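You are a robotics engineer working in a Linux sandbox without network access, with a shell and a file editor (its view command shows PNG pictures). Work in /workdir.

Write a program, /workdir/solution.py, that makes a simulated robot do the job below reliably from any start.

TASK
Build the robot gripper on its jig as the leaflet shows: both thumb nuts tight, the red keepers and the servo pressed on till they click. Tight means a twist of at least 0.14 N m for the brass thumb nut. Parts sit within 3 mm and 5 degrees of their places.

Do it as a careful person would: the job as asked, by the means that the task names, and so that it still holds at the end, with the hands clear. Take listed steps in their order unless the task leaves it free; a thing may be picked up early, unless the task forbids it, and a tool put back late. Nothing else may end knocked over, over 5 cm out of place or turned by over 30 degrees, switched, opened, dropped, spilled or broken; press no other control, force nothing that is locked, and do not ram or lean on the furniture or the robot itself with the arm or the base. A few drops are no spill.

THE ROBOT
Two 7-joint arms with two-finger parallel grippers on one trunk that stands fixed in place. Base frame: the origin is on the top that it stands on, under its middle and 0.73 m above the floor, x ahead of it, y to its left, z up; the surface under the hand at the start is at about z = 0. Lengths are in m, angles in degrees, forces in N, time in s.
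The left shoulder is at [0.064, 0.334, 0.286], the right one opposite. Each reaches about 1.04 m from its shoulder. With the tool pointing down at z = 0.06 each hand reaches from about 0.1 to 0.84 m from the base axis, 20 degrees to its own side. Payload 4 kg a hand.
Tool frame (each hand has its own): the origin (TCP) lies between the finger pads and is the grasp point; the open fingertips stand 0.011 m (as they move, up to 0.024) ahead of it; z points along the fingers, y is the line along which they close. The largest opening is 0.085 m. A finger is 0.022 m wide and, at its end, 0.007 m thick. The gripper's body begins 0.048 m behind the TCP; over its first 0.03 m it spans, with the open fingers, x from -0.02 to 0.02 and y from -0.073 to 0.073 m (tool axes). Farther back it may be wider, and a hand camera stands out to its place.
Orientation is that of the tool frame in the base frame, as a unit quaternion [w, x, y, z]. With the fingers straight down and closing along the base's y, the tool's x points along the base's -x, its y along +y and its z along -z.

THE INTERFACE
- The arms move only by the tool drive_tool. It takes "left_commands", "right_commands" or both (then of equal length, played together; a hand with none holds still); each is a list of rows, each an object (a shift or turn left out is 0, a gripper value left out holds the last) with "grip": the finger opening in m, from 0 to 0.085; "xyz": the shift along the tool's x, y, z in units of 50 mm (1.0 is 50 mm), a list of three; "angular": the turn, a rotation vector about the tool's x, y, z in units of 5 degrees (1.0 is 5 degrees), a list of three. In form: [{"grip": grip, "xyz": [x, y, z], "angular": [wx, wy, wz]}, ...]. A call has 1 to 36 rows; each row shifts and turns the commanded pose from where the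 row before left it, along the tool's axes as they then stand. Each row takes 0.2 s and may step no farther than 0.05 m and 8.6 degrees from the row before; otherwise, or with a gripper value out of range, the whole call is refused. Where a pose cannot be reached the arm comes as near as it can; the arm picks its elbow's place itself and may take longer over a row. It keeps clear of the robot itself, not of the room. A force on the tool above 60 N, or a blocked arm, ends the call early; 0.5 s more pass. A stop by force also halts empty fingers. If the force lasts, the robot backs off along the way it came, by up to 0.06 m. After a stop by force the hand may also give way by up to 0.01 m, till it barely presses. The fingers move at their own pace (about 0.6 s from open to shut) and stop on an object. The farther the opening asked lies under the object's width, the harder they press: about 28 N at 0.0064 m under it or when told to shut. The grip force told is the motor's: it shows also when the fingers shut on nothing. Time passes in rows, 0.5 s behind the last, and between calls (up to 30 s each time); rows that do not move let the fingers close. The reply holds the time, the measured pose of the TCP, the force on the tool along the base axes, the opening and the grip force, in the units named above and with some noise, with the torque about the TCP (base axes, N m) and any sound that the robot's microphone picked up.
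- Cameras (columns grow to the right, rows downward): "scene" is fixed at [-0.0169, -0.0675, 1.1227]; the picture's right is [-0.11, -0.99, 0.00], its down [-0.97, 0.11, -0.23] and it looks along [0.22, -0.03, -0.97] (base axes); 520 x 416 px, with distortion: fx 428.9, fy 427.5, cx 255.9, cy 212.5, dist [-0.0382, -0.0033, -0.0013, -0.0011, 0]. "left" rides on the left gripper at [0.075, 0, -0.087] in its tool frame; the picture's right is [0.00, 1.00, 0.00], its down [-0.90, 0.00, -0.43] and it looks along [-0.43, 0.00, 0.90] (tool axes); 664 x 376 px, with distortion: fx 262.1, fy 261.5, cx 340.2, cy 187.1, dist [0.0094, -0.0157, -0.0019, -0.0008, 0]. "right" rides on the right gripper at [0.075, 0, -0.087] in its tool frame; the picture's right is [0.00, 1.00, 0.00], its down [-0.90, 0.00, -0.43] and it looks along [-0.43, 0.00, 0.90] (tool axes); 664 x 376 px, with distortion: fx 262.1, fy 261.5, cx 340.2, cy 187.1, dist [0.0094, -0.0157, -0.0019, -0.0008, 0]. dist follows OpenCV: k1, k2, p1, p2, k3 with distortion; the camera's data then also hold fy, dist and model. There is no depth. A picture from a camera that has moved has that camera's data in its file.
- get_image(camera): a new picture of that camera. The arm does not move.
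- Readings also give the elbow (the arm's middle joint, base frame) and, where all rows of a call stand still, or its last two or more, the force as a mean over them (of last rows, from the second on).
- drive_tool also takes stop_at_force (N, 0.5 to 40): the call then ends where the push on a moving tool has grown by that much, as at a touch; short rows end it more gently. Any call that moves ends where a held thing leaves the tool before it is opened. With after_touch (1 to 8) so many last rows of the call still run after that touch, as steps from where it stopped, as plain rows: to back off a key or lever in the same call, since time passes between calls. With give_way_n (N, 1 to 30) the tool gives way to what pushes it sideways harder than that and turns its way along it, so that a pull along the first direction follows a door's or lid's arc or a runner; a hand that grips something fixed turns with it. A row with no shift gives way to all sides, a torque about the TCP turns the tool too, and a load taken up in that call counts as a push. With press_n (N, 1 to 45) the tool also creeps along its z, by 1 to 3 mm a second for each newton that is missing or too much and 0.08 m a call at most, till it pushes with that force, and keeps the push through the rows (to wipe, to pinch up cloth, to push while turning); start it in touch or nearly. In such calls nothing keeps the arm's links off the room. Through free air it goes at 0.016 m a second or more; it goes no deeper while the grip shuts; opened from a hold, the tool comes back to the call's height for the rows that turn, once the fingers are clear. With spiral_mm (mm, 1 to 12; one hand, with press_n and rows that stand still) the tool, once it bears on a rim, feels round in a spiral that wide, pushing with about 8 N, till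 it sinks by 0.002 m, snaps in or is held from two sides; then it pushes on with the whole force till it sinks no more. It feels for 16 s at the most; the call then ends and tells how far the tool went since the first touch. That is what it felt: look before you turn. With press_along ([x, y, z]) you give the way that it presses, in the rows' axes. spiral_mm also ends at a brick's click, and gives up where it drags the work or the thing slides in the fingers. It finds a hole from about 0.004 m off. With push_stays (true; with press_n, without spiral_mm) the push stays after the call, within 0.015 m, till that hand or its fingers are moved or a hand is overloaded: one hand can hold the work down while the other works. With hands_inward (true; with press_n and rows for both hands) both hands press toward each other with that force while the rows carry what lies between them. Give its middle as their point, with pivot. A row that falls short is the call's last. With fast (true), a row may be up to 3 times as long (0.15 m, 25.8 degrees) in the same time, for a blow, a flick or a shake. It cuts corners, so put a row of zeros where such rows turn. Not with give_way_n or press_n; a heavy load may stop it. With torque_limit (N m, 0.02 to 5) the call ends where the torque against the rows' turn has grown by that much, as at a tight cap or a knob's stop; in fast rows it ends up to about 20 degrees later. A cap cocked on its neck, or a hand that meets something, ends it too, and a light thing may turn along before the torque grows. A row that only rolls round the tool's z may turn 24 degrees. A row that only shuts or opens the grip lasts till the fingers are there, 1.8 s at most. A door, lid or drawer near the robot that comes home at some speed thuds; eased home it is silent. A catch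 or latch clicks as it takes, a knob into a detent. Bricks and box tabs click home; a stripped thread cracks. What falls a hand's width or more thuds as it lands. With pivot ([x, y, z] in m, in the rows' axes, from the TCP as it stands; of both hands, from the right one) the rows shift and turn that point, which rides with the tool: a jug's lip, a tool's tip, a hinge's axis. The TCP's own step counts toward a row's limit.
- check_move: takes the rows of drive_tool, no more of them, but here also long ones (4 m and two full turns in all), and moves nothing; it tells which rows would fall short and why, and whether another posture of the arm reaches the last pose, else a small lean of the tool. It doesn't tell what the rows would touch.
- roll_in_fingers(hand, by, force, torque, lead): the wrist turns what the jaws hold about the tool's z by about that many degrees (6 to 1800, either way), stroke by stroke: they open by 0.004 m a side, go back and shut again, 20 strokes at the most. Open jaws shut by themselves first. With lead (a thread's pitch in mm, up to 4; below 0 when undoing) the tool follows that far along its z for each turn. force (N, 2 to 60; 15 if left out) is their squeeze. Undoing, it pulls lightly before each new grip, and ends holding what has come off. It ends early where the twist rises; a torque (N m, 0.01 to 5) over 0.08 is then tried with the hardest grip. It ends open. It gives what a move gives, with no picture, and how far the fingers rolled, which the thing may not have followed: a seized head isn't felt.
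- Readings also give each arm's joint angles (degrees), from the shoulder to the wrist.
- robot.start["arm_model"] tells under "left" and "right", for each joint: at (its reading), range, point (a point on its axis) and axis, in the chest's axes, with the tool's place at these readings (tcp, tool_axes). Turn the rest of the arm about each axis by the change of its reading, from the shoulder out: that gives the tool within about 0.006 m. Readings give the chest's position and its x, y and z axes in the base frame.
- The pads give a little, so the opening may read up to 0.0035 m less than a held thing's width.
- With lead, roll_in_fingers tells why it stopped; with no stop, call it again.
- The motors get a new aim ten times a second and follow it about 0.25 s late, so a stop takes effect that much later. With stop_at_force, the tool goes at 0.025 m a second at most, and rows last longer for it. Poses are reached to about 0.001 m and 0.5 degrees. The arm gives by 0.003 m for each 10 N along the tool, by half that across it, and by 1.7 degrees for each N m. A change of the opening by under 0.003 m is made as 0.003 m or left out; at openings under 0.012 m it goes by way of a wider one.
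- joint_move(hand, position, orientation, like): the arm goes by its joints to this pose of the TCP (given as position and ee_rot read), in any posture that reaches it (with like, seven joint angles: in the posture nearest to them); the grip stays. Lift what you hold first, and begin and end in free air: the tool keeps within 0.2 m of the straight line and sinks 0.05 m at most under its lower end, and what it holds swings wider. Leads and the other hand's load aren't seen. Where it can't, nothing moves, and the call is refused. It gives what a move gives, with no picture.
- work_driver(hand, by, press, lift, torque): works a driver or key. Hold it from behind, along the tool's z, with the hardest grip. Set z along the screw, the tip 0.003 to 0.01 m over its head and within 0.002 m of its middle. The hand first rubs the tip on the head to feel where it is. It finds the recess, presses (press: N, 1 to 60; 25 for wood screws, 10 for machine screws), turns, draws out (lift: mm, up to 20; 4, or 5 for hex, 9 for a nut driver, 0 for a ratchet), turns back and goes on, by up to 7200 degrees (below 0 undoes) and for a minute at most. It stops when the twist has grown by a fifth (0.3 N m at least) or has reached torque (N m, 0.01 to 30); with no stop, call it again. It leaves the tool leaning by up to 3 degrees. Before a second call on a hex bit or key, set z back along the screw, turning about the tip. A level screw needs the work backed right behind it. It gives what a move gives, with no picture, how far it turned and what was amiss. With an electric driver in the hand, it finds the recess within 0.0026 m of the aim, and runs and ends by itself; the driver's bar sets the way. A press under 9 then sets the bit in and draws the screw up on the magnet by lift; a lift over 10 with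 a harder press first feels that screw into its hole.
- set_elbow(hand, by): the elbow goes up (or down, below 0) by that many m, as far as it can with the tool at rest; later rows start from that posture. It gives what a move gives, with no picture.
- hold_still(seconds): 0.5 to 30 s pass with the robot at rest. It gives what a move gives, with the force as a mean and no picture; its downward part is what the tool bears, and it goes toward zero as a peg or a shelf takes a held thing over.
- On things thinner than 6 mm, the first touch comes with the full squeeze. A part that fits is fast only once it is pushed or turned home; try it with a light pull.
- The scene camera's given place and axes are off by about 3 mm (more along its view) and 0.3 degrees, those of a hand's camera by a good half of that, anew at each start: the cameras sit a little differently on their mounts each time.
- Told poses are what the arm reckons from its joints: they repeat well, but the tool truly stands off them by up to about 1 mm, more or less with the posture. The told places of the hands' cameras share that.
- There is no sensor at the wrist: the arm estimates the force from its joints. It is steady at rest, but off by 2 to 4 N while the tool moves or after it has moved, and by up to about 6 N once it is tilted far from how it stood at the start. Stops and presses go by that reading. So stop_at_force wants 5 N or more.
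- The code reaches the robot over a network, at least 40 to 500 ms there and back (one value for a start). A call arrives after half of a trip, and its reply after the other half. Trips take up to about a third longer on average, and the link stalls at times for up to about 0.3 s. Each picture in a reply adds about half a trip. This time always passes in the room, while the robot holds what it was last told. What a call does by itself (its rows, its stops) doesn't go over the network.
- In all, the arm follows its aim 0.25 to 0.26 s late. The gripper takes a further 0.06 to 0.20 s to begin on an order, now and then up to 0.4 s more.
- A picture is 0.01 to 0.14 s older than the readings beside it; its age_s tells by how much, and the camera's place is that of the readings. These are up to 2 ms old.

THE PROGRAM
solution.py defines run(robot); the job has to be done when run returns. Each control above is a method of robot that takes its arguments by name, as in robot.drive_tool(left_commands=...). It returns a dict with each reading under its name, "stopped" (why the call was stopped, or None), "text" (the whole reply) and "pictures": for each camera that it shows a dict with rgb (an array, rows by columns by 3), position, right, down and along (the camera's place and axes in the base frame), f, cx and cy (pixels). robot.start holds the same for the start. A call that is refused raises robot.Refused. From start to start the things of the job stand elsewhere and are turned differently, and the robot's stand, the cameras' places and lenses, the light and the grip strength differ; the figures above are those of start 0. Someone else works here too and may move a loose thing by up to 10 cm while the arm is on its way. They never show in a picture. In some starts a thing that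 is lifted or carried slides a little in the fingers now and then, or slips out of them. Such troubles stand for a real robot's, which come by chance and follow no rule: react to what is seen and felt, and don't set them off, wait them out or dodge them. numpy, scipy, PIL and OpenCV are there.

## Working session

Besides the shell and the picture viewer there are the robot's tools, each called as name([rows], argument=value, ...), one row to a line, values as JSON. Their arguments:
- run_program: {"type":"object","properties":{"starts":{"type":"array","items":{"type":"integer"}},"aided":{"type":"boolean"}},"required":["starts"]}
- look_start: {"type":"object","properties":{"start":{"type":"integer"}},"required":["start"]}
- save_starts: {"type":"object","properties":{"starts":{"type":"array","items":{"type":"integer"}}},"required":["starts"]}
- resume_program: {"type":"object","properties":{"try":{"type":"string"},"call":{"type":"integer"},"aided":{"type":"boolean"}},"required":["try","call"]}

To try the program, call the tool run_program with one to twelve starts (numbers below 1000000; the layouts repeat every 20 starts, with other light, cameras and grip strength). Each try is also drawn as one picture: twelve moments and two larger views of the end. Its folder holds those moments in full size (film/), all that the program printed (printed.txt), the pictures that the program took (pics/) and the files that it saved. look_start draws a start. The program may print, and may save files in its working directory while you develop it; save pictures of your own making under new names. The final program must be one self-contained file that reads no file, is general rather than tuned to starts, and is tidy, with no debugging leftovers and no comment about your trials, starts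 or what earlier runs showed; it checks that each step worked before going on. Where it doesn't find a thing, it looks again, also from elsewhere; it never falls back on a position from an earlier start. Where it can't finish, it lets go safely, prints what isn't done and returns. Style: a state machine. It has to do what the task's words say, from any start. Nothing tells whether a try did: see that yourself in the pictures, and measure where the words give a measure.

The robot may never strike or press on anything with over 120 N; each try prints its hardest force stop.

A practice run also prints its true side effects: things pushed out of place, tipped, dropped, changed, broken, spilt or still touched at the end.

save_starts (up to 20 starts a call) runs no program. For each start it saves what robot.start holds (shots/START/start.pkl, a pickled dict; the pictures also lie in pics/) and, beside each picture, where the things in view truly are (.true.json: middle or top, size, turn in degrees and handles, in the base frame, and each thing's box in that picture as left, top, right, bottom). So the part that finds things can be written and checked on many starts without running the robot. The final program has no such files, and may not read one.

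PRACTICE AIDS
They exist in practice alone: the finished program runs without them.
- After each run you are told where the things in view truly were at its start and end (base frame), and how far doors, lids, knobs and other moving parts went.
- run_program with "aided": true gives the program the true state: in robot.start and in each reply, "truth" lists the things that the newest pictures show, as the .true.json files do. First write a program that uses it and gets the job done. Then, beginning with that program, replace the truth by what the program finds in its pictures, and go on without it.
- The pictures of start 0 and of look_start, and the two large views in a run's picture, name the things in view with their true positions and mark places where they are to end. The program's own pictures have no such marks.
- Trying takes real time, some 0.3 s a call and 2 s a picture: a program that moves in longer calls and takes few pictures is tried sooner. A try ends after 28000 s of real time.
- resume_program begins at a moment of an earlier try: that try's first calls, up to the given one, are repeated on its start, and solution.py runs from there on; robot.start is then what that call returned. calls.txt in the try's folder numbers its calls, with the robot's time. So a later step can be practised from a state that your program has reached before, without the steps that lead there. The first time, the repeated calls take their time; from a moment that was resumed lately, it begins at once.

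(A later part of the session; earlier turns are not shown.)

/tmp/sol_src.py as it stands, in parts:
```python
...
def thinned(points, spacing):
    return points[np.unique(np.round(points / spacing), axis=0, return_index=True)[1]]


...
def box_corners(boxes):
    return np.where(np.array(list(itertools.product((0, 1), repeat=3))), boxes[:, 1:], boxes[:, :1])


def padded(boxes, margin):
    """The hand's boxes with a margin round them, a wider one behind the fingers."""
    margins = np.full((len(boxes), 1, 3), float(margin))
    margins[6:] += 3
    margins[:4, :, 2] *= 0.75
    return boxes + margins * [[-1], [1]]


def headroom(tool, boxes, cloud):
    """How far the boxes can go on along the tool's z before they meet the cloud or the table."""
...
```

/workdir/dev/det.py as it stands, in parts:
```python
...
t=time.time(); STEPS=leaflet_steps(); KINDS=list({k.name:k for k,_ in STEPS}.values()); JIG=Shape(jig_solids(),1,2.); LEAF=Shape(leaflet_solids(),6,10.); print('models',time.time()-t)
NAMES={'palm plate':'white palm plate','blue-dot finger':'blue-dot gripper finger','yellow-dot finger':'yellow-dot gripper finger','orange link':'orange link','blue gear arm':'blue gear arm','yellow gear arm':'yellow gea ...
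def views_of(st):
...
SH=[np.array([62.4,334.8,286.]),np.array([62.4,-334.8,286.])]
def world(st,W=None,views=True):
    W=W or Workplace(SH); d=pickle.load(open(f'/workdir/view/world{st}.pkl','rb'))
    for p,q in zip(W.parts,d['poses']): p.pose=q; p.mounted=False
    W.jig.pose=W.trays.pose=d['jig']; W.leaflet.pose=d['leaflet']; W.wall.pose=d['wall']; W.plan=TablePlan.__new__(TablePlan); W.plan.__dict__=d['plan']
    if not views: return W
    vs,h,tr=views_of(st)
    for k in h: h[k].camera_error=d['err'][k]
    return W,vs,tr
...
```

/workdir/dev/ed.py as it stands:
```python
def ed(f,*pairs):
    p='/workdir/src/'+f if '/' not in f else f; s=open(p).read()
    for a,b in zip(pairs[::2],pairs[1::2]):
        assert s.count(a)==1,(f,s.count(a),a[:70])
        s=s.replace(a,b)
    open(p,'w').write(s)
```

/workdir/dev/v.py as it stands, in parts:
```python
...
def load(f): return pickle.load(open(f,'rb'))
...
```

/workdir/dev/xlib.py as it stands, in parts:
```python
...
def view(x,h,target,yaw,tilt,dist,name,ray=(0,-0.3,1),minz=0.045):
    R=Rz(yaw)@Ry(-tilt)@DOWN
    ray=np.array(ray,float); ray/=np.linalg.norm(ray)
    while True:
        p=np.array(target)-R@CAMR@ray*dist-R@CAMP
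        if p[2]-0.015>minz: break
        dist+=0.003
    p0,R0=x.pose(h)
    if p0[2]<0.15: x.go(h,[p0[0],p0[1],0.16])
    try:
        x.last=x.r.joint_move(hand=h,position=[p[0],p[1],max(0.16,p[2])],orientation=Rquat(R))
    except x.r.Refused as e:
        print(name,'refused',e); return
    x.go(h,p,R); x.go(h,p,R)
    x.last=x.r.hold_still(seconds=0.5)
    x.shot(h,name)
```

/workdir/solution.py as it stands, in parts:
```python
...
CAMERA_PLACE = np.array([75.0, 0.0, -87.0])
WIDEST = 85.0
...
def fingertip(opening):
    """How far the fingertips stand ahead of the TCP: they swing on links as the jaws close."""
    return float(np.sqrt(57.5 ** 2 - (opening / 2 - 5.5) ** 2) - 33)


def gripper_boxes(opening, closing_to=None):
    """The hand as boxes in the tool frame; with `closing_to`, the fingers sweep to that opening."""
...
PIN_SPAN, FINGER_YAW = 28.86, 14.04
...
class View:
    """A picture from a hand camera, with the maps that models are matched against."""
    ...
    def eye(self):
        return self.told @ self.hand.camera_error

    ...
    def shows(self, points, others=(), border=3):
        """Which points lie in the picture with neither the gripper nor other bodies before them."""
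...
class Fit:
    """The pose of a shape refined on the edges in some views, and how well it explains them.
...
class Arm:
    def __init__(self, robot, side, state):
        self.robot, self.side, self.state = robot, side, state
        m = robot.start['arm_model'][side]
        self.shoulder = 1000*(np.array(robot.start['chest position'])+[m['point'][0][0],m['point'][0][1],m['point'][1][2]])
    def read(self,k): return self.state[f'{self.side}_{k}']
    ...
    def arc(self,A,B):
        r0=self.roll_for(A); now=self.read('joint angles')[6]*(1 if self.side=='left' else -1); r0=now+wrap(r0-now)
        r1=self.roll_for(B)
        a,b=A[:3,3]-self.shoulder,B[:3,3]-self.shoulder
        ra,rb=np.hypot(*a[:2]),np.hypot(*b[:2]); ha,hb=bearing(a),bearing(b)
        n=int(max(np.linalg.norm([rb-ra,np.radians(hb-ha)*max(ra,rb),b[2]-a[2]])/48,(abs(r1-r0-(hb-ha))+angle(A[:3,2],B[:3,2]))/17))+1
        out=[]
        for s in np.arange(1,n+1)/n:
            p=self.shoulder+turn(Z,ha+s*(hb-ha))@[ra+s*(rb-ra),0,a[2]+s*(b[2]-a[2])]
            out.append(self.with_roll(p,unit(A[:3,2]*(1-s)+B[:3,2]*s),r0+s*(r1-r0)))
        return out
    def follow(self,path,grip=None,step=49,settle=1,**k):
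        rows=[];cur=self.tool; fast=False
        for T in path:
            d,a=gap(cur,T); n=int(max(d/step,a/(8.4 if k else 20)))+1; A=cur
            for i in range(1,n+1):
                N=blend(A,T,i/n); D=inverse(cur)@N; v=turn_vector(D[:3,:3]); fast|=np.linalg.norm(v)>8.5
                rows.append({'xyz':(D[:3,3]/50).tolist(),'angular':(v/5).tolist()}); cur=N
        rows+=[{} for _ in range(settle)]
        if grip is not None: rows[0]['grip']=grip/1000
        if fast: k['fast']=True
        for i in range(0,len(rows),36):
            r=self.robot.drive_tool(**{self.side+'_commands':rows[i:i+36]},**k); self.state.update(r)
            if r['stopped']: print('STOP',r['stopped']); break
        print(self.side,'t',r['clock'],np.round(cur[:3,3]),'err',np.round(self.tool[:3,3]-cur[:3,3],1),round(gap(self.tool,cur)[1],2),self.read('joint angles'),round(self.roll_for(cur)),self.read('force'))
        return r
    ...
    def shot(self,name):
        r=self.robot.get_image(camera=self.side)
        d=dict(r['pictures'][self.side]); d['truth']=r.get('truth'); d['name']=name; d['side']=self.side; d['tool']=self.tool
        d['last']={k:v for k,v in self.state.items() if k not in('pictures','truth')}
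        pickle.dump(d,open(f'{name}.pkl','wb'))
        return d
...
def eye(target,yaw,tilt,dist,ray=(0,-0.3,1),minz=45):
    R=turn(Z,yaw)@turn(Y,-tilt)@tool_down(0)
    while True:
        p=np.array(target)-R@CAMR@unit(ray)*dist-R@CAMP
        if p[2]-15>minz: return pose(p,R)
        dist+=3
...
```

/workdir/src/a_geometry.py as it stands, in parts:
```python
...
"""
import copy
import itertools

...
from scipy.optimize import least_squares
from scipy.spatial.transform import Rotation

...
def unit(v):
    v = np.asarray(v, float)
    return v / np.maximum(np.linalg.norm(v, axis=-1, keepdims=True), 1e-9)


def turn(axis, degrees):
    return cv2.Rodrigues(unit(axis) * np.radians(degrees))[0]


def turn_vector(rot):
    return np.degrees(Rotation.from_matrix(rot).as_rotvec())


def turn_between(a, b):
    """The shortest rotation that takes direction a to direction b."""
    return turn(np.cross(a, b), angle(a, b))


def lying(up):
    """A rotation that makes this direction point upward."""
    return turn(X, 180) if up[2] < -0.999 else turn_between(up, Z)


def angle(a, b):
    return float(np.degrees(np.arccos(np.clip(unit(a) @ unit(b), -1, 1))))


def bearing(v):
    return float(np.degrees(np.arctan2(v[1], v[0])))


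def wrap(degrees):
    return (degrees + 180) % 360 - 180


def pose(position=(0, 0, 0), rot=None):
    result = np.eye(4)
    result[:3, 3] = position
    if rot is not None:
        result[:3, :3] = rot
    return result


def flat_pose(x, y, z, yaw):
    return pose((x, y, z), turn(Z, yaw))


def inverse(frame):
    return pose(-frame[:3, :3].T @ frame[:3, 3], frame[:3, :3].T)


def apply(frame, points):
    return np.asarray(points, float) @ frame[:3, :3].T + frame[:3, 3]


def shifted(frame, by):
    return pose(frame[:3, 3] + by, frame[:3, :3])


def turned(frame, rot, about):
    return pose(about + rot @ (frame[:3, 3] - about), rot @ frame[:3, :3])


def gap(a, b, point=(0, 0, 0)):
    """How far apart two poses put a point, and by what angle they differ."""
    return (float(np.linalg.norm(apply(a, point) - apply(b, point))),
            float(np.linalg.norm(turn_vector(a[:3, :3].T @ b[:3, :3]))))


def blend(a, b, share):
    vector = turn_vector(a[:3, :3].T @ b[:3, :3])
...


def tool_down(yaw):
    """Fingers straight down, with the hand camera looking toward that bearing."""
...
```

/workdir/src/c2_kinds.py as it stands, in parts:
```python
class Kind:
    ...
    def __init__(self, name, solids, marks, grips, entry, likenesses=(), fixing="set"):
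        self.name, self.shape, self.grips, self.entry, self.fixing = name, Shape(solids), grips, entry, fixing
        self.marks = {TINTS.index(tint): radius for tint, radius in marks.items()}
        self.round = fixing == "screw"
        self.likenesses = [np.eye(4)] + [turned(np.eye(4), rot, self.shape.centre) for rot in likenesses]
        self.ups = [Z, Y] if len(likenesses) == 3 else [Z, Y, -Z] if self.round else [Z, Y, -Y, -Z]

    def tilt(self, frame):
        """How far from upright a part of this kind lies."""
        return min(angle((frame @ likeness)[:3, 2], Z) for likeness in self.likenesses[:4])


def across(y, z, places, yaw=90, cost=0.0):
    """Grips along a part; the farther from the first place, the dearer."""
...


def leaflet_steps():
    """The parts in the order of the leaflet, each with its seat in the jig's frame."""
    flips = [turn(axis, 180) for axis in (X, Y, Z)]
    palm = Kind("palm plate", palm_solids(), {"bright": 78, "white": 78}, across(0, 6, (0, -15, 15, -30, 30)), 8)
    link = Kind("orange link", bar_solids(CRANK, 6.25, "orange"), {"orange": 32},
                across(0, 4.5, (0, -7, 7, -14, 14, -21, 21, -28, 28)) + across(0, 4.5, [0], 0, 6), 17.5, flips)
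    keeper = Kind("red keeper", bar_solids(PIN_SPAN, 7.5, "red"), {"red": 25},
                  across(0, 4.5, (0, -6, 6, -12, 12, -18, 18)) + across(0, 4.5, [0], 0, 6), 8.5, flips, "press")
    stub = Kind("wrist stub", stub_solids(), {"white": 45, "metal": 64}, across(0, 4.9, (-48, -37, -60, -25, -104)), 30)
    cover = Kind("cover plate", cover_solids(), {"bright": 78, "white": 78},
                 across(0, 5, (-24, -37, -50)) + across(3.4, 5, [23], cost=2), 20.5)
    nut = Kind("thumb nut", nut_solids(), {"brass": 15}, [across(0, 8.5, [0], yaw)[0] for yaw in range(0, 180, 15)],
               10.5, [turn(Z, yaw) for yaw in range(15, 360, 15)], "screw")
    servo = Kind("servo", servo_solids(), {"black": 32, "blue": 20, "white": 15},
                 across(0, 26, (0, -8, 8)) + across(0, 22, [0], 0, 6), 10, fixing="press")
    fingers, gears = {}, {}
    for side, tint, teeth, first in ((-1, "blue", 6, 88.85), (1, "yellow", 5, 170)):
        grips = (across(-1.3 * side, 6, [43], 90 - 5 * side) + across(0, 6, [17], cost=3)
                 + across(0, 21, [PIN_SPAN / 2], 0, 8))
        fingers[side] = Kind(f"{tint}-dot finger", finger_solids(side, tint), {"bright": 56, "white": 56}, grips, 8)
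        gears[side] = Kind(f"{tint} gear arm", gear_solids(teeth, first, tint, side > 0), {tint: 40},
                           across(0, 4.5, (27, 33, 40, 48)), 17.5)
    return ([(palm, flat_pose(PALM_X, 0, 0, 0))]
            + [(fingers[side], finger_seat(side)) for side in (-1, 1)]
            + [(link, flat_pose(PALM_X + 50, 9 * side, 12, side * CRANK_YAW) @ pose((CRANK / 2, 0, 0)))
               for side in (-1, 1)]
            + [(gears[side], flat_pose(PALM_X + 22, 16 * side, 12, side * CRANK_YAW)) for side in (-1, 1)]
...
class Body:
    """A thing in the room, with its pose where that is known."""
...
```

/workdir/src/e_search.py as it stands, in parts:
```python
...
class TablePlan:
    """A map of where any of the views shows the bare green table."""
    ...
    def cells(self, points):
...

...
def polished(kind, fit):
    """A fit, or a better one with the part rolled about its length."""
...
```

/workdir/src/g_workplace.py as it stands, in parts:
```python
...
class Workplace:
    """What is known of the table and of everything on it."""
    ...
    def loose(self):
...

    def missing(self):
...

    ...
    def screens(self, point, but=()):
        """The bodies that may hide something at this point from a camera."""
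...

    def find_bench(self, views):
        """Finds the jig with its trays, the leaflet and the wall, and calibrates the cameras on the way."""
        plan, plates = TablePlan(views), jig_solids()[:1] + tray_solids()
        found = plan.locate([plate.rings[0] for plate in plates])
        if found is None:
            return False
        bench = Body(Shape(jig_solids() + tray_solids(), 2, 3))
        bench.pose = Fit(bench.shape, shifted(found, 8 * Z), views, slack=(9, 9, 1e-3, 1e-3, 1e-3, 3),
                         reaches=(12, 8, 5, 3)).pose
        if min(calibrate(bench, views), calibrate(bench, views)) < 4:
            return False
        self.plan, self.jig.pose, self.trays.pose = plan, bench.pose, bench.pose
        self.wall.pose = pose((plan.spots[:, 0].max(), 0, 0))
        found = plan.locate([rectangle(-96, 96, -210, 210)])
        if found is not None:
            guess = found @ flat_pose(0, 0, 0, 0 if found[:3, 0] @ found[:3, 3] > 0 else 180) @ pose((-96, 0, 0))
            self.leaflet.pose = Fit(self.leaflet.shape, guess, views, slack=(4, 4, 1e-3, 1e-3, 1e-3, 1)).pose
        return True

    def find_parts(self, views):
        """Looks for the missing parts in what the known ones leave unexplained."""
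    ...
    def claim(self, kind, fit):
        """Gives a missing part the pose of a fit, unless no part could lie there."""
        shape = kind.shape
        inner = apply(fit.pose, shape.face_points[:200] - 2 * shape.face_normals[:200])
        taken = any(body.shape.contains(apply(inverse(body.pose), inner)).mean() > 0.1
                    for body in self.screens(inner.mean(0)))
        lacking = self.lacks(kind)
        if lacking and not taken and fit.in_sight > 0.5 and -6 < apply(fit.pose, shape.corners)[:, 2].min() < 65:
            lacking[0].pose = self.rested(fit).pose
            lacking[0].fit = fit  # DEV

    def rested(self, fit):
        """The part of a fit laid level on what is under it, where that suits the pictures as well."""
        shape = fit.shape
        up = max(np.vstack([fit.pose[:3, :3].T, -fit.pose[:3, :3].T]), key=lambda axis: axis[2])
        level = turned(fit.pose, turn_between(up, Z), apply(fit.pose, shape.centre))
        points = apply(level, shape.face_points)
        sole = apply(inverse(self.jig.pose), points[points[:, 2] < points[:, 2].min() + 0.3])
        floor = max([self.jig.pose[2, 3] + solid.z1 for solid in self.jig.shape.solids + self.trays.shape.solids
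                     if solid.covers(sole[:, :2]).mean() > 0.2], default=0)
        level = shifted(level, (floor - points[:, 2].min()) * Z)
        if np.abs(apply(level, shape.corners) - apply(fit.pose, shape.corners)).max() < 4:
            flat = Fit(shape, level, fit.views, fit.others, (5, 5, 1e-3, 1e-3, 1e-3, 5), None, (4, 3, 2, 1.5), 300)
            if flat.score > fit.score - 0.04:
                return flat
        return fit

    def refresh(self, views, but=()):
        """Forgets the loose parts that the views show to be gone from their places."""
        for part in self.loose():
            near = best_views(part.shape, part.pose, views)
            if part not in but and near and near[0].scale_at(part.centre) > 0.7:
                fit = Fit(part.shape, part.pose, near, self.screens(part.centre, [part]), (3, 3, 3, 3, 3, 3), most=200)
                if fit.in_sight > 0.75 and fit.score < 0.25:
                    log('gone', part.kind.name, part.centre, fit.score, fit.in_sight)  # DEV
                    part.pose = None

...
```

```bash
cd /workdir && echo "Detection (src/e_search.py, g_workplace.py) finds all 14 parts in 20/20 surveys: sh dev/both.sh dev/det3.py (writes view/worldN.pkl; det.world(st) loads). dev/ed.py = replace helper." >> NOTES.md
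cat > src/f_arm.py <<'E'


# ---------------------------------------------------------------- the arms

class Interrupted(Exception):
    """A move ended early, or fell short, where that was not meant to happen."""


class Arm:
    """One arm with its hand and camera."""
    UPPER_ARM, FOREARM, HAND = 421.0, 314.0, 309.5

    def __init__(self, robot, side, readings):
        self.robot, self.side, self.readings = robot, side, readings
        self.sign = 1 if side == "left" else -1
        points = robot.start["arm_model"][side]["point"]
        self.shoulder = 1000 * np.add(robot.start["chest position"], [*points[0][:2], points[1][2]])
        self.camera_error = np.eye(4)

    def read(self, name):
        return np.array(self.readings[f"{self.side}_{name}"], float)

    @property
    def tool(self):
        return pose(1000 * self.read("position"), Rotation.from_quat(np.roll(self.read("ee_rot"), -1)).as_matrix())

    @property
    def opening(self):
        return float(np.clip(1000 * self.read("opening"), 0, WIDEST))

    def call(self, control, **arguments):
        reply = getattr(self.robot, control)(**arguments)
        self.readings.update(reply)
        return reply

    def look(self):
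        return View(self.robot.get_image(camera=self.side)["pictures"][self.side], self)

    def links(self, position, direction):
        """The upper arm and the forearm, with the elbow up, for a tool at this place."""
        span = position - self.HAND * direction - self.shoulder
        reach, along = np.clip(np.linalg.norm(span), 150, self.UPPER_ARM + self.FOREARM - 1), unit(span)
        out = (self.UPPER_ARM ** 2 - self.FOREARM ** 2 + reach ** 2) / (2 * reach)
        upper = along * out + unit(Z - along * along[2]) * np.sqrt(self.UPPER_ARM ** 2 - out ** 2)
        return upper, span - upper

    def roll(self, tool):
        """The angle of the last joint."""
        hinge = unit(np.cross(self.links(tool[:3, 3], tool[:3, 2])[1], tool[:3, 2]))
        return -bearing((-hinge @ tool[:3, 1], hinge @ tool[:3, 0]))

    def with_roll(self, position, direction, roll):
        y = -turn(direction, roll) @ unit(np.cross(self.links(position, direction)[1], direction))
        return pose(position, np.column_stack([np.cross(y, direction), y, direction]))

    def strain(self, tool):
        """Zero for an easy pose, more toward the ends of the joints, infinite beyond them."""
        upper, fore = self.links(tool[:3, 3], tool[:3, 2])
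        reach, bend = np.linalg.norm(upper + fore), angle(fore, tool[:3, 2])
        spare = np.array([(reach - 249) / 40, (715 - reach) / 60, (112 - bend) / 10, (bend - 12) / 10,
                          (166 - abs(self.roll(tool))) / 40])
        return np.inf if spare.min() < 0 else 2 * float(np.sum(np.maximum(1 - spare, 0) ** 2))

    def arc(self, start, goal, step):
        """Poses that swing the wrist round the shoulder and roll the hand the way its joint allows."""
        def polar(tool):
            span = tool[:3, 3] - self.HAND * tool[:3, 2] - self.shoulder
            return np.array([np.hypot(*span[:2]), bearing(span), tool[2, 3], self.roll(tool), *tool[:3, 2]])

        first, last, rolled = polar(start), polar(goal), self.sign * self.read("joint angles")[6]
        first[3] = rolled + wrap(first[3] - rolled)
        out, swing, rise, roll = (last - first)[:4]
        length = np.linalg.norm([out, np.radians(swing) * max(first[0], last[0]), rise])
        count = int(max(length, 6 * np.hypot(roll - swing, angle(first[4:], last[4:]))) / step) + 1
        path = []
        for radius, heading, height, roll, *direction in np.linspace(first, last, count + 1):
            position = self.shoulder + turn(Z, heading) @ X * radius + self.HAND * unit(direction)
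            path.append(self.with_roll(np.append(position[:2], height), unit(direction), roll))
        return path

    def rows(self, path, step, swing=8.4):
        rows, now = [], self.tool
        for goal in path:
            start, count = now, int(max(np.divide(gap(now, goal), (step, swing)))) + 1
            for i in range(1, count + 1):
                change, now = inverse(now) @ blend(start, goal, i / count), blend(start, goal, i / count)
                rows.append({"xyz": (change[:3, 3] / 50).tolist(),
                             "angular": (turn_vector(change[:3, :3]) / 5).tolist()})
        return rows

    def drive(self, rows, **limits):
        for first in range(0, len(rows), 36):
            reply = self.call("drive_tool", **{f"{self.side}_commands": rows[first:first + 36]}, **limits)
            if reply["stopped"]:
                break
        return reply

    def can_follow(self, path):
        corners = [path[i] for i in np.unique(np.linspace(0, len(path) - 1, 30).round().astype(int))]
        reply = self.robot.check_move(**{f"{self.side}_commands": self.rows(corners, 2000, 360)})
        return "fall short" not in reply["text"]

    def move(self, *path, step=49, opening=None):
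        """Goes through free air along these poses, after setting the jaws if an opening is given."""
        jaws = [] if opening is None or abs(opening - self.opening) < 1 else [{"grip": opening / 1000}]
        reply = self.drive(jaws + self.rows(path, step) + [{}])
        if reply["stopped"] or (path and max(gap(self.tool, path[-1])) > 8):
            raise Interrupted(reply["stopped"] or "the arm fell short")

    def settle(self, goal, point=(0, 0, 20)):
        """Goes to a pose close by, and corrects for as long as that brings the tool nearer."""
        for _ in range(3):
            self.move(goal, step=20)
            distance, twist = gap(self.tool, goal, point)
            if distance < 0.35 and twist < 0.4:
                break

    def feel(self, goal, force, step=5):
        """Goes slowly toward a pose, till something pushes back; tells how far short it stopped."""
        way = unit(goal[:3, 3] - self.tool[:3, 3])
        self.drive(self.rows([goal], step), stop_at_force=force)
        return float(way @ (goal[:3, 3] - self.tool[:3, 3]))

    def grip(self, opening):
        self.drive([{"grip": opening / 1000}, {}])

    def repose(self, goal):
        """Goes to a pose by the joints, which also brings the elbow back up."""
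        upper, fore = self.links(goal[:3, 3], goal[:3, 2])
        like = [-self.sign * bearing(upper + fore), angle(Z, upper), 0, angle(upper, fore), 0,
                angle(fore, goal[:3, 2]), self.sign * self.roll(goal)]
        self.call("joint_move", hand=self.side, position=(goal[:3, 3] / 1000).tolist(), like=like,
                  orientation=np.roll(Rotation.from_matrix(goal[:3, :3]).as_quat(), 1).tolist())

    def parking(self):
        position = self.shoulder * [1, 1, 0] + turn(Z, 60 * self.sign) @ [360, 0, 260]
        return self.with_roll(position, -Z, np.clip(self.roll(self.tool), -130, 130))
E
cat > src/h_planner.py <<'E'


# ---------------------------------------------------------------- planning

RELEASE_GAP = 2.5
APPROACH_GAPS = ((6.0, 0.0), (3.5, 1.0), (2.2, 4.0))


class Hold:
    """A way to have a part between the jaws: the tool's pose in the part's frame, fingertips at the grip."""

    def __init__(self, kind, point, y, z, cost):
        self.kind, self.cost, self.tips = kind, cost, pose(point, np.column_stack([np.cross(y, z), y, z]))

    @functools.cached_property
    def contact(self):
        """The width between the pads, its middle, and the depth from which both pads touch."""
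        shape = self.kind.shape
        x, y, z = apply(inverse(self.tips), np.vstack([shape.face_points, shape.points])).T
        between = (np.abs(x) < 11) & (z < 4) & (z > -34)
        y, z = y[between], z[between]
        return np.ptp(y), (y.max() + y.min()) / 2, max(z[y > y.max() - 0.5].min(), z[y < y.min() + 0.5].min())

    @property
    def width(self):
        return self.contact[0]

    def tool(self, depth=0.0):
        return self.tips @ pose((0, self.contact[1], depth - fingertip(min(self.width, WIDEST))))

    def room(self, frame, play, cloud):
        """How deep the fingers can go round the part at this pose, with this play on each side."""
        if self.width + 2 * play > WIDEST:
            return -np.inf
        boxes = gripper_boxes(self.width + 2 * play, self.width + 1)
        return min(headroom(frame @ self.tool(), padded(boxes, 1.3), cloud),
                   headroom(shifted(frame @ self.tool(), 500 * Z), boxes, apply(frame, self.kind.shape.cloud) + 500 * Z))


def square_holds(kind):
    """Holds from above with the pads flat on the part, fit for mounting it."""
    for point, line, cost in kind.grips:
        for y, pitch in itertools.product((line, -line), (0,) if kind.round else (0, -10, 10, -20, 20)):
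            if cost < 5:
                yield Hold(kind, point, y, turn(y, pitch) @ -Z, cost + abs(pitch) / 4)


def any_holds(kind, up):
    """Holds of all sorts on a part that lies with `up` upward, good enough for moving it."""
    for point, line, cost in kind.grips:
        for y in (line, -line):
            slope, x = 90 - angle(y, up), unit(np.cross(y, up))
            rises = {slope if abs(slope - rise) < 6 else rise for rise in (slope, 0, -12, 12)} if abs(slope) < 55 else ()
            for rise, pitch, aside in itertools.product(rises, range(-60, 61, 10), (0, -6, 6)):
                closing = turn(x, rise - slope) @ y
                z = turn(closing, pitch) @ turn(x, rise) @ -up
                yield Hold(kind, point + aside * np.cross(closing, z), closing, z,
                           cost + abs(pitch) / 15 + abs(slope - rise) / 5 + abs(aside) / 8)


class Plan:
    """Which arm takes a part how, and the pose that the part is to get."""

    def __init__(self, arm, part, hold, depth, play, target, mounting, cost):
        self.arm, self.part, self.target, self.mounting, self.cost = arm, part, target, mounting, cost
        self.hold, self.width, self.opening = hold.tool(depth), hold.width, hold.width + 2 * play

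    @property
    def pick(self):
        return self.part.pose @ self.hold


class Planner:
    """Finds holds, free places and paths that keep the hand clear of everything."""

    def __init__(self, place, arms):
        self.place, self.arms, self.failures = place, arms, []

    def effort(self, arm, tool):
        """The cost of bringing an arm to a pose; it grows where that has gone wrong before."""
        cost = arm.strain(tool)
        if np.isfinite(cost):
            cost += gap(arm.tool, tool)[0] / 400 + abs(arm.roll(tool) - arm.roll(arm.tool)) / 150
            cost += sum(penalty for other, failed, penalty in self.failures
                        if other is arm and max(np.divide(gap(tool, failed), (12, 14))) < 1)
        return cost

    @staticmethod
    def bite(hold, frame, cloud, most, least):
        """The best depth and play for taking a part, with their cost; None if the fingers find no room."""
        for play, cost in APPROACH_GAPS:
            depth = min(most, hold.room(frame, play, cloud))
            if depth >= hold.contact[2] + least:
                yield cost + 1.2 * max(0, hold.contact[2] + 7 - depth), depth, play
                if depth >= most:
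                    break

    def seat_room(self, part, hold, seat, cloud):
        turns = part.kind.likenesses[:12:2] if part.kind.round else [np.eye(4)]
        play = 4.5 if part.kind.round else RELEASE_GAP
        return min(hold.room(seat @ spin, play, cloud) for spin in turns)

    def mounting(self, part, but=()):
        """A plan that takes a part straight to its seat, or None."""
        place, kind = self.place, part.kind
        seat = place.jig.pose @ part.seat
        here, there = place.cloud([part, *but], part.centre), place.cloud([part, *but], seat[:3, 3])
        options, best = [], None
        for hold, arm in itertools.product(square_holds(kind), self.arms):
            pick = part.pose @ hold.tool()
            cost = hold.cost + self.effort(arm, pick) if pick[2, 2] < -0.75 else np.inf
            targets = [seat @ likeness for likeness in kind.likenesses if likeness[2, 2] > 0 and cost < np.inf]
            options += [(cost + arm.strain(target @ hold.tool()) * 2
                         + abs(arm.roll(target @ hold.tool()) - (60 if kind.round else arm.roll(pick))) / 150,
                         hold, arm, target) for target in targets]
        for cost, hold, arm, target in sorted(options, key=lambda option: option[0])[:200]:
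            if cost >= (best.cost if best else 14):
                break
            most = min(8, hold.tips[2, 3] - 1.2, self.seat_room(part, hold, target, there))
            for extra, depth, play in self.bite(hold, part.pose, here, most, 4.5):
                if cost + extra < (best.cost if best else 14):
                    best = Plan(arm, part, hold, depth, play, target, True, cost + extra)
        return best

    def moving(self, part):
        """A plan that lays a part down on a free spot, upright if that can be done, or None."""
        here, options, best = self.place.cloud([part], part.centre), [], None
        for hold in any_holds(part.kind, part.pose[2, :3]):
            pick = part.pose @ hold.tips @ pose((0, 0, -20))
            options += [(hold.cost + self.effort(arm, pick), hold, arm) for arm in self.arms]
        for cost, hold, arm in sorted(options, key=lambda option: option[0]):
            if cost >= (best.cost if best else 70):
                break
            for extra, depth, play in self.bite(hold, part.pose, here, 4, 3):
                for less in (0, 1.5, 3):
                    more, lay = self.laying(part.kind, hold.tool(depth - less), hold.width)
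                    total = cost + extra + more + 1.2 * less
                    if total < (best.cost if best else 70) and depth - less >= hold.contact[2] + 3:
                        best = Plan(arm, part, hold, depth - less, play, lay, False, total)
        if best:
            best.target = self.free_spot(best.arm, part, best.hold, best.width, best.target)
        return best if best and best.target is not None else None

    @staticmethod
    def laying(kind, hold, width):
        """The cost and the pose, over the origin, at which a part so held is best let go on the table."""
        hand = apply(hold, box_corners(padded(gripper_boxes(min(width + 2 * RELEASE_GAP, WIDEST), width), 1)))
        best = (np.inf, None)
        for up in (Z, -Z, Y, -Y):
            level = pose(rot=lying(up)) @ pose(-kind.shape.centre)
            pointing = (level @ hold)[:3, 2]
            for lean in np.arange(0, min(angle(pointing, -Z), kind.lean / (1 + abs(up[1]))) + 1e-3, 3):
                frame = pose(rot=turn(np.cross(pointing, -Z), lean)) @ level
                lowest = (kind.shape.corners @ frame[2, :3]).min()
                fall = max(0.3, lowest - (hand @ frame[2, :3]).min())
                cost = kind.tilt(level) / 5 + lean / 8 + fall
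                if fall <= 2.5 and cost < best[0]:
                    best = (cost, shifted(frame, (fall - lowest - frame[2, 3]) * Z))
        return best

    def free_spot(self, arm, part, hold, width, lay):
        """Where on the bare table to lay a part so that it is easy to take from there to its seat."""
        place, plan = self.place, self.place.plan
        cloud, free = place.cloud([part]), plan.bare.copy()
        free[plan.cells(cloud)] = False
        clearance = ndimage.distance_transform_edt(free) * plan.CELL
        free[:] = True
        free[plan.cells(cloud[cloud[:, 2] > 70])] = False
        elbow_room = ndimage.distance_transform_edt(free) * plan.CELL
        spots = thinned(plan.spots, 12)
        seat = apply(place.jig.pose @ part.seat, part.shape.centre)
        handy = [np.abs(np.linalg.norm((spots - other.shoulder)[:, :2], axis=1) - 470) < 175 for other in self.arms
                 if abs(np.linalg.norm((seat - other.shoulder)[:2]) - 480) < 190]
        spots = spots[np.any(handy, axis=0) & (elbow_room[plan.cells(spots)] > 100)]
        footprint, options = thinned(apply(lay, part.shape.cloud) * [1, 1, 0], 6), []
        for yaw in range(0, 360, 15):
            frame = flat_pose(0, 0, 0, yaw) @ lay
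            room = clearance[plan.cells(spots[:, None] + footprint @ turn(Z, yaw).T)].min(1)
            costs = (np.linalg.norm(spots - part.centre, axis=1) / 150 + np.linalg.norm(spots - seat, axis=1) / 400
                     + gap(frame, part.pose)[1] / 90 + np.maximum(30 - room, 0) / 6)
            options += [(costs[i], shifted(frame, spots[i])) for i in np.argsort(costs + 99 * (room < 16))[:40]
                        if room[i] >= 16]
        boxes = padded(gripper_boxes(min(width + 16, WIDEST), width), 4)
        for _, target in sorted(options, key=lambda option: option[0] + arm.strain(option[1] @ hold)):
            tool = target @ hold
            if arm.strain(tool) < 2 and headroom(shifted(tool, 500 * Z), boxes, cloud + 500 * Z) > 0:
                return target
        return None

    def route(self, arm, goal, opening, load=None):
        """The lowest clear path to a pose, for the hand and the part in it; None if there is none."""
        start, cloud = arm.tool, self.place.cloud([load])
        boxes = gripper_boxes(max(opening, arm.opening), min(opening, arm.opening))
        if load:
            corners = apply(inverse(start) @ load.pose, load.shape.corners)
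            boxes = np.vstack([boxes, [[corners.min(0), corners.max(0)]]])
        cloud, poses = np.vstack([thinned(cloud[cloud[:, 2] < 14], 9), cloud[cloud[:, 2] >= 14]]), arm.arc(start, goal, 16)
        for height in (0, 45, 55, 65, 80, 95, 115, 140, 180, 230, 280, 330):
            def raised(tool):
                return shifted(tool, max(0, height - tool[2, 3]) * Z)

            if all(headroom(shifted(raised(tool), -4 * Z), padded(boxes, min(1 + 2 * min(i, len(poses) - 1 - i), 9)),
                            cloud) > 0 for i, tool in enumerate(poses)):
                path = [raised(tool) for tool in arm.arc(start, goal, 47)]
                return path[start[2, 3] >= height:] + [goal] * (goal[2, 3] < height)
        return None
E
cat > src/i_machine.py <<'E'


# ---------------------------------------------------------------- the job, as a state machine

class Assembler:
    """Each state is a method that does one thing, checks it and returns the next state."""
    HOVER = 60
    MOST_ATTEMPTS = 12
    MOST_SURVEYS = 8

    def __init__(self, robot):
        readings = dict(robot.start)
        self.robot, self.arms = robot, [Arm(robot, side, readings) for side in ("left", "right")]
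        self.place = Workplace([arm.shoulder for arm in self.arms])
        self.planner = Planner(self.place, self.arms)
        self.arm, self.plan, self.load = self.arms[0], None, None
        self.surveys, self.attempts = 0, collections.Counter()

    def run(self):
        state = self.survey
        while state:
            log('STATE', state.__name__)  # DEV
            try:
                state = state()
            except (Interrupted, self.robot.Refused) as trouble:
                print(f"Trouble in state '{state.__name__}': {trouble}")
                state = self.recover if state != self.finish else None

    def travel(self, arm, goal, opening=None):
        """Brings a hand to a pose, with the other arm out of the way."""
        other = self.arms[arm is self.arms[0]]
        if self.place.jig.pose is not None and gap(other.tool, other.parking())[0] > 30:
            self.go(other, other.parking())
        self.go(arm, goal, opening)

    def go(self, arm, goal, opening=None):
        self.arm, load = arm, self.load if self.load and arm is self.plan.arm else None
        if load:
            load.pose = arm.tool @ inverse(self.plan.hold)
        path = self.planner.route(arm, goal, arm.opening if opening is None else opening, load)
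        if path is None or not arm.can_follow(path):
            raise Interrupted("there is no clear way")
        arm.move(*path, opening=opening)

    def survey(self):
        """Sweeps both hand cameras over the table, along another line each time."""
        ahead, aside = ((340, 0), (280, 90), (380, -70))[self.surveys % 3]
        self.surveys += 1
        views = []
        for arm in self.arms:
            for yaw, y in ((90, -80), (90, 170), (90, 420), (-90, 670), (-90, 420), (-90, 170)):
                rot = tool_down(arm.sign * yaw)
                self.travel(arm, pose((ahead, arm.sign * (y + aside), 320) - rot @ CAMERA_PLACE, rot), WIDEST)
                views.append(arm.look())
            if arm is self.arms[0]:
                self.go(arm, arm.parking())
        if self.place.jig.pose is None and not self.place.find_bench(views):
            return self.survey if self.surveys < 3 else self.finish
        self.place.refresh(views)
        self.place.find_parts(views)
        return self.survey if self.place.missing() and self.surveys == 1 else self.choose

    def choose(self):
        """Takes the next step of the leaflet."""
        checkpoint(self)  # DEV
        part = next((part for part in self.place.parts if not part.fixed), None)
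        if part is None:
            return self.finish
        if part.pose is None:
            return self.survey if self.surveys < self.MOST_SURVEYS else self.finish
        if not part.mounted:
            self.plan = self.plan_for(part)
            if self.plan is None:
                return self.survey if self.surveys < self.MOST_SURVEYS else self.finish
            part = self.plan.part
        self.attempts[part] += 1
        if self.attempts[part] > self.MOST_ATTEMPTS:
            return self.finish
        return self.approach if not part.mounted else self.tighten if part.kind.round else self.press

    def plan_for(self, part):
        """A plan to mount a part, or else to move it, or what is in its way, to a free spot."""
        planner, seated = self.planner, Body(part.shape, self.place.jig.pose @ part.seat)
        for other in self.place.neighbours(seated, 24, part):
            plan = planner.moving(other)
            if plan:
                return plan
        plan = None if self.place.neighbours(seated, 3, part) else planner.mounting(part)
        crowd = self.place.neighbours(seated, 70, part) + self.place.neighbours(part, 70, part)
        if plan is None:
            culprits = (other for other in crowd if planner.mounting(part, [other]))
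            plan = next(filter(None, map(planner.moving, itertools.chain(culprits, [part], crowd))), None)
        return plan

    def approach(self):
        """Looks at the part from two places close by, and plans again on what that shows."""
        plan, place = self.plan, self.place
        arm, part, views = plan.arm, plan.part, []
        log_plan(plan)  # DEV
        for tool, opening in self.planner.lookouts(plan, self.HOVER):
            self.travel(arm, tool, opening)
            views.append(arm.look())
        place.refit(part, views)
        place.refresh(views, [part])
        place.find_parts(views)
        log_part(part)  # DEV
        if part.pose is None:
            return self.search
        self.plan = self.plan_for(next(other for other in place.parts if not other.fixed))
        if self.plan is None or self.plan.part is not part:
            return self.choose
        distance, twist = gap(arm.tool, self.plan.pick @ pose((0, 0, -self.HOVER)))
        return self.grasp if (distance < 45 and twist < 35) or self.attempts[part] % 3 == 0 else self.choose

    def search(self):
        """Looks round from higher up for a part that is not where it was."""
        arm, views = self.arm, []
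        for ahead, aside in ((-70, -50), (-70, 50), (60, 0)):
            position = apply(arm.tool, (ahead, aside, 0)) if not views else apply(start, (ahead, aside, 0))
            start = arm.tool if not views else start
            tool = arm.with_roll(np.append(position[:2], 200), -Z, np.clip(arm.roll(start), -150, 150))
            if np.isfinite(arm.strain(tool)) and self.planner.route(arm, tool, WIDEST):
                self.travel(arm, tool, WIDEST)
                views.append(arm.look())
        if views:
            self.place.refresh(views)
            self.place.find_parts(views)
        return self.survey if self.place.missing() and self.surveys < self.MOST_SURVEYS else self.choose

    def grasp(self):
        """Lowers the open jaws round the part and shuts them."""
        plan = self.plan
        arm, pick = plan.arm, plan.pick
        log_plan(plan)  # DEV
        hover = pick @ pose((0, 0, -self.HOVER))
        if max(gap(arm.tool, hover)) > 10:
            self.travel(arm, hover)
        arm.move(hover, pick @ pose((0, 0, -16)), step=23, opening=plan.opening)
        if arm.feel(pick, 8) < 2:
            arm.grip(0)
            log('closed', arm.opening, plan.width, gap(arm.tool, pick))  # DEV
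            if -6 < arm.opening - plan.width < 3:
                self.load, plan.hold = plan.part, inverse(plan.part.pose) @ arm.tool
                return self.carry
        self.planner.failures.append((arm, pick, 4))
        arm.move(hover, step=23, opening=plan.opening)
        return self.choose

    def carry(self):
        """Brings the part over its seat or its free spot."""
        plan = self.plan
        height = plan.part.kind.entry + 10 if plan.mounting else 25
        plan.arm.move(shifted(plan.arm.tool, 14 * Z), step=8)
        self.travel(plan.arm, shifted(plan.target @ plan.hold, height * Z))
        return self.align if plan.mounting else self.lay_down

    def see_load(self):
        """Takes a picture and finds in it how the part lies between the jaws."""
        plan = self.plan
        arm, part = plan.arm, plan.part
        view, expected = arm.look(), arm.tool @ inverse(plan.hold)
        fit = held_fit(part.kind, expected, view)
        log_held(plan, fit, expected)  # DEV
        if arm.opening < 3 or fit.score < 0.2:
            raise Interrupted(f"the {part.kind.name} is not in the hand as it should be")
        part.pose, plan.hold = fit.pose, inverse(fit.pose) @ arm.tool
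        return view

    def lay_down(self):
        """Sets the part on the table and lets it go."""
        plan = self.plan
        arm, part = plan.arm, plan.part
        self.place.refresh([self.see_load()], [part])
        lay = self.planner.laying(part.kind, plan.hold, plan.width)[1]
        target = None if lay is None else self.planner.free_spot(arm, part, plan.hold, plan.width, lay)
        goal = (plan.target if target is None else target) @ plan.hold
        if max(gap(arm.tool, shifted(goal, 25 * Z))) > 8:
            self.travel(arm, shifted(goal, 25 * Z))
        arm.move(shifted(goal, 8 * Z), step=20)
        arm.feel(goal, 6, 3)
        self.let_go(min(plan.width + 16, WIDEST))
        return self.choose

    def let_go(self, opening):
        plan = self.plan
        plan.part.pose, self.load = plan.part.kind.righted(plan.arm.tool @ inverse(plan.hold)), None
        plan.arm.grip(opening)
        plan.arm.move(plan.arm.tool @ pose((0, 0, -12)), plan.arm.tool @ pose((0, 0, -45)))

    def align(self):
        """Lines the part up over its pins, by one picture that shows both."""
        plan, place = self.plan, self.place
        arm, part, assembly = plan.arm, plan.part, place.assembly()
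        seat = inverse(place.jig.pose) @ plan.target
        for _ in range(4):
            view = self.see_load()
            fit = Fit(assembly, place.jig.pose, [view], place.loose(), (2, 2, 1, 0.1, 0.1, 0.5), most=2500)
            goal = fit.pose @ seat @ plan.hold
            hover = shifted(goal, (part.kind.entry + 10) * Z)
            log('jig', fit.edges, fit.pose[:3, 3] - place.jig.pose[:3, 3], turn_vector(fit.pose[:3, :3] @ place.jig.pose[:3, :3].T), 'corr', hover[:3, 3] - arm.tool[:3, 3], gap(hover, arm.tool)[1])  # DEV
            if max(gap(arm.tool, hover)) < 3:
                plan.target = fit.pose @ seat
                arm.settle(shifted(goal, (part.kind.entry + 2) * Z))
                return self.insert
            arm.move(hover, step=20)
        raise Interrupted(f"the {part.kind.name} does not come to rest over its seat")

    def insert(self):
        """Lowers the part over its pins till it bears on its seat."""
        plan = self.plan
        arm, part, goal = plan.arm, plan.part, plan.target @ plan.hold
        log('before', arm.tool[:3, 3] - goal[:3, 3], gap(arm.tool, goal)[1], arm.read('force'))  # DEV
        short = arm.feel(shifted(goal, -3 * Z), 8, 4) - 3
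        log('short', short, arm.tool[:3, 3] - goal[:3, 3], gap(arm.tool, goal)[1], arm.read('force'))  # DEV
        if part.kind.round:
            arm.drive([{"angular": [0, 0, 1.6]}] * 10, press_n=4)
        self.let_go(plan.width + 2 * RELEASE_GAP)
        return self.inspect

    def inspect(self):
        """Checks in a picture that the part sits on its seat."""
        plan, place = self.plan, self.place
        arm, part = plan.arm, plan.part
        arm.grip(WIDEST)
        view = arm.look()
        part.pose = place.jig.pose @ part.seat
        seat = Fit(place.assembly(), place.jig.pose, [view], place.loose(), (2, 2, 1, 0.1, 0.1, 0.5), most=2500).pose @ part.seat
        fit = Fit(part.shape, seat, [view], place.screens(part.centre, [part]), (0.3, 0.3, 5, 3, 3, 0.5), reaches=(12, 8, 5, 3, 2, 1.5))
        log('inspect', part.kind.name, fit.score, fit.pose[:3, 3] - seat[:3, 3], turn_vector(fit.pose[:3, :3] @ seat[:3, :3].T))  # DEV
        log_part(part)  # DEV
        part.mounted, part.fixed = True, part.kind.fixing == "set"
        return self.choose

    def press(self):
        """Pushes the part home with the shut fingertips, till it clicks."""
        plan = self.plan
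        arm, part = plan.arm, plan.part
        top = apply(part.pose, (0, 0, part.shape.high[2]))
        tool = pose(top + fingertip(0) * Z, tool_down(bearing(-arm.tool[:3, 0])))
        arm.move(shifted(tool, 14 * Z), step=20, opening=0)
        short = arm.feel(shifted(tool, -3 * Z), 6, 4) - 3
        reply = arm.drive([{}] * 10, press_n=32)
        log('pressed', short, arm.tool[:3, 3] - tool[:3, 3], reply['text'][-300:])  # DEV
        arm.move(shifted(tool, 30 * Z), step=20)
        part.fixed = True
        return self.choose

    def tighten(self):
        """Runs the nut down its stud till it is tight."""
        arm, part = self.plan.arm, self.plan.part
        goal = self.plan.target @ self.plan.hold
        arm.move(shifted(goal, 25 * Z), step=20, opening=32)
        arm.feel(shifted(goal, 9 * Z), 6)
        for _ in range(4):
            reply = arm.call("roll_in_fingers", hand=arm.side, by=1800, torque=0.2, lead=1.0)
            log('rolled', arm.tool[:3, 3] - goal[:3, 3], {k: v for k, v in reply.items() if k[:4] not in ('left', 'righ', 'text', 'trut', 'ches')})  # DEV
            if reply["stopped"]:
                break
        arm.move(shifted(arm.tool, 30 * Z), step=20)
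        arm.look()
        log_part(part)  # DEV
        part.fixed = True
        return self.choose

    def recover(self):
        return self.finish

    def finish(self):
        """Takes both hands clear and tells what is not done."""
        for arm in self.arms:
            self.go(arm, arm.parking())
        undone = [part.kind.name for part in self.place.parts if not part.fixed]
        print("Not done: " + ", ".join(undone) if undone else "The gripper is built.")


def run(robot):
    Assembler(robot).run()
E
cd dev && python3 - <<'E'
from ed import ed
ed('a_geometry.py','import copy\n','import collections\nimport copy\nimport functools\n','from scipy.spatial.t','from scipy.spatial import cKDTree\nfrom scipy.spatial.t')
ed('c2_kinds.py','''    def tilt(self, frame):
        """How far from upright a part of this kind lies."""
        return min(angle((frame @ likeness)[:3, 2], Z) for likeness in self.likenesses[:4])
''','''    def righted(self, frame):
        """Of the poses that look like this one, the most upright."""
        return max((frame @ likeness for likeness in self.likenesses[:2]), key=lambda other: round(other[2, 2], 3))

    def tilt(self, frame):
        return angle(self.righted(frame)[:3, 2], Z)
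''','''[Z, Y, -Y, -Z]
''','''[Z, Y, -Y, -Z]
        self.lean = bearing((self.shape.high - self.shape.low)[::-1]) / 2
''','''-28, 28)) + across(0, 4.5, [0], 0, 6), 17.5, flips)''','''-28, 28)) + across(0, 4.5, [0], 0, 6)
                + flatwise(0, 4.5, (0, -15, 15)), 17.5, flips)''',
'''-18, 18)) + across(0, 4.5, [0], 0, 6), 8.5''','''-18, 18)) + across(0, 4.5, [0], 0, 6)
                  + flatwise(0, 4.5, (0, -12, 12)), 8.5''',
'''[across(0, 8.5, [0], yaw)[0] for yaw in range(0, 180, 15)],
''','''
               [across(0, 8.5, [0], yaw)[0] for yaw in range(0, 180, 15)] + flatwise(0, 7, [0]),
''','across(0, 22, [0], 0, 6), 10','across(0, 25, [0], 0, 6) + flatwise(0, 18, [-6]), 10',
'[PIN_SPAN / 2], 0, 8))','[PIN_SPAN / 2], 0, 8) + flatwise(-1.3 * side, 6, [47]))',
'''def leaflet_steps''','''def flatwise(y, z, places):
    """Grips on the top and the underside, for a part that lies on its side."""
    return [(point, Z, cost) for point, _, cost in across(y, z, places, cost=6)]


def leaflet_steps''')
ed('c2_kinds.py','{"brass": 15}, \n','{"brass": 15},\n')
ed('g_workplace.py','max() < 4:','max() < 3 + 60 / shape.radius:','lacking[0].pose = self.rested(fit).pose','lacking[0].pose = kind.righted(self.rested(fit).pose)',
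'''    def find_bench''','''    def neighbours(self, body, within, but):
        """The loose parts that lie within some distance of a body, as seen from above, the nearest first."""
        outline = cKDTree(body.cloud[:, :2])
        distances = {part: outline.query(part.cloud[:, :2], distance_upper_bound=within)[0].min()
                     for part in self.loose() if part is not but}
        return sorted((part for part in distances if distances[part] < within), key=distances.get)

    def find_bench''',
'''    def refresh(self''','''    def refit(self, part, views):
        """Measures a part anew in close views; it counts as missing if they do not show it there."""
        fit = Fit(part.shape, part.pose, views, self.screens(part.centre, [part]), (6, 6, 6, 20, 20, 20),
                  reaches=(12, 8, 5, 3, 2, 1.5))
        fit = polished(part.kind, fit)
        part.fit = fit  # DEV
        part.pose = part.kind.righted(self.rested(fit).pose) if fit.score > 0.42 and fit.in_sight > 0.5 else None

    def refresh(self''')
ed('h_planner.py','''    def route(self''','''    def lookouts(self, plan, height):
        """Two poses, each with an opening of the jaws, from which to see a part; the last is over its grip."""
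        cloud, hover = self.place.cloud(near=plan.part.centre), plan.pick @ pose((0, 0, -height))

        def clear(tool, opening):
            return headroom(tool, padded(gripper_boxes(opening), 6), cloud) > 8 and plan.arm.strain(tool) < 4

        opening = WIDEST if clear(hover, WIDEST) else plan.opening
        asides = sorted((hover @ pose((0, y, -20)) for y in (-65, 65)), key=lambda tool: gap(tool, plan.arm.tool)[0])
        asides += [hover @ pose((-60, 0, -30)), hover @ pose((0, 0, -60))]
        return [(tool, opening) for tool in asides if clear(tool, opening)][:1] + [(hover, opening)]

    def route(self''','path[start[2, 3] >= height:] + [goal] * (goal[2, 3] < height)','path[int(start[2, 3] >= height):] + [goal] * int(goal[2, 3] < height)')
E
cd ..; cat > dev/build.py <<'E'
import glob,sys,re
def source(): return ''.join(open(f).read() for f in sorted(glob.glob('/workdir/src/*.py')))
if __name__=='__main__':
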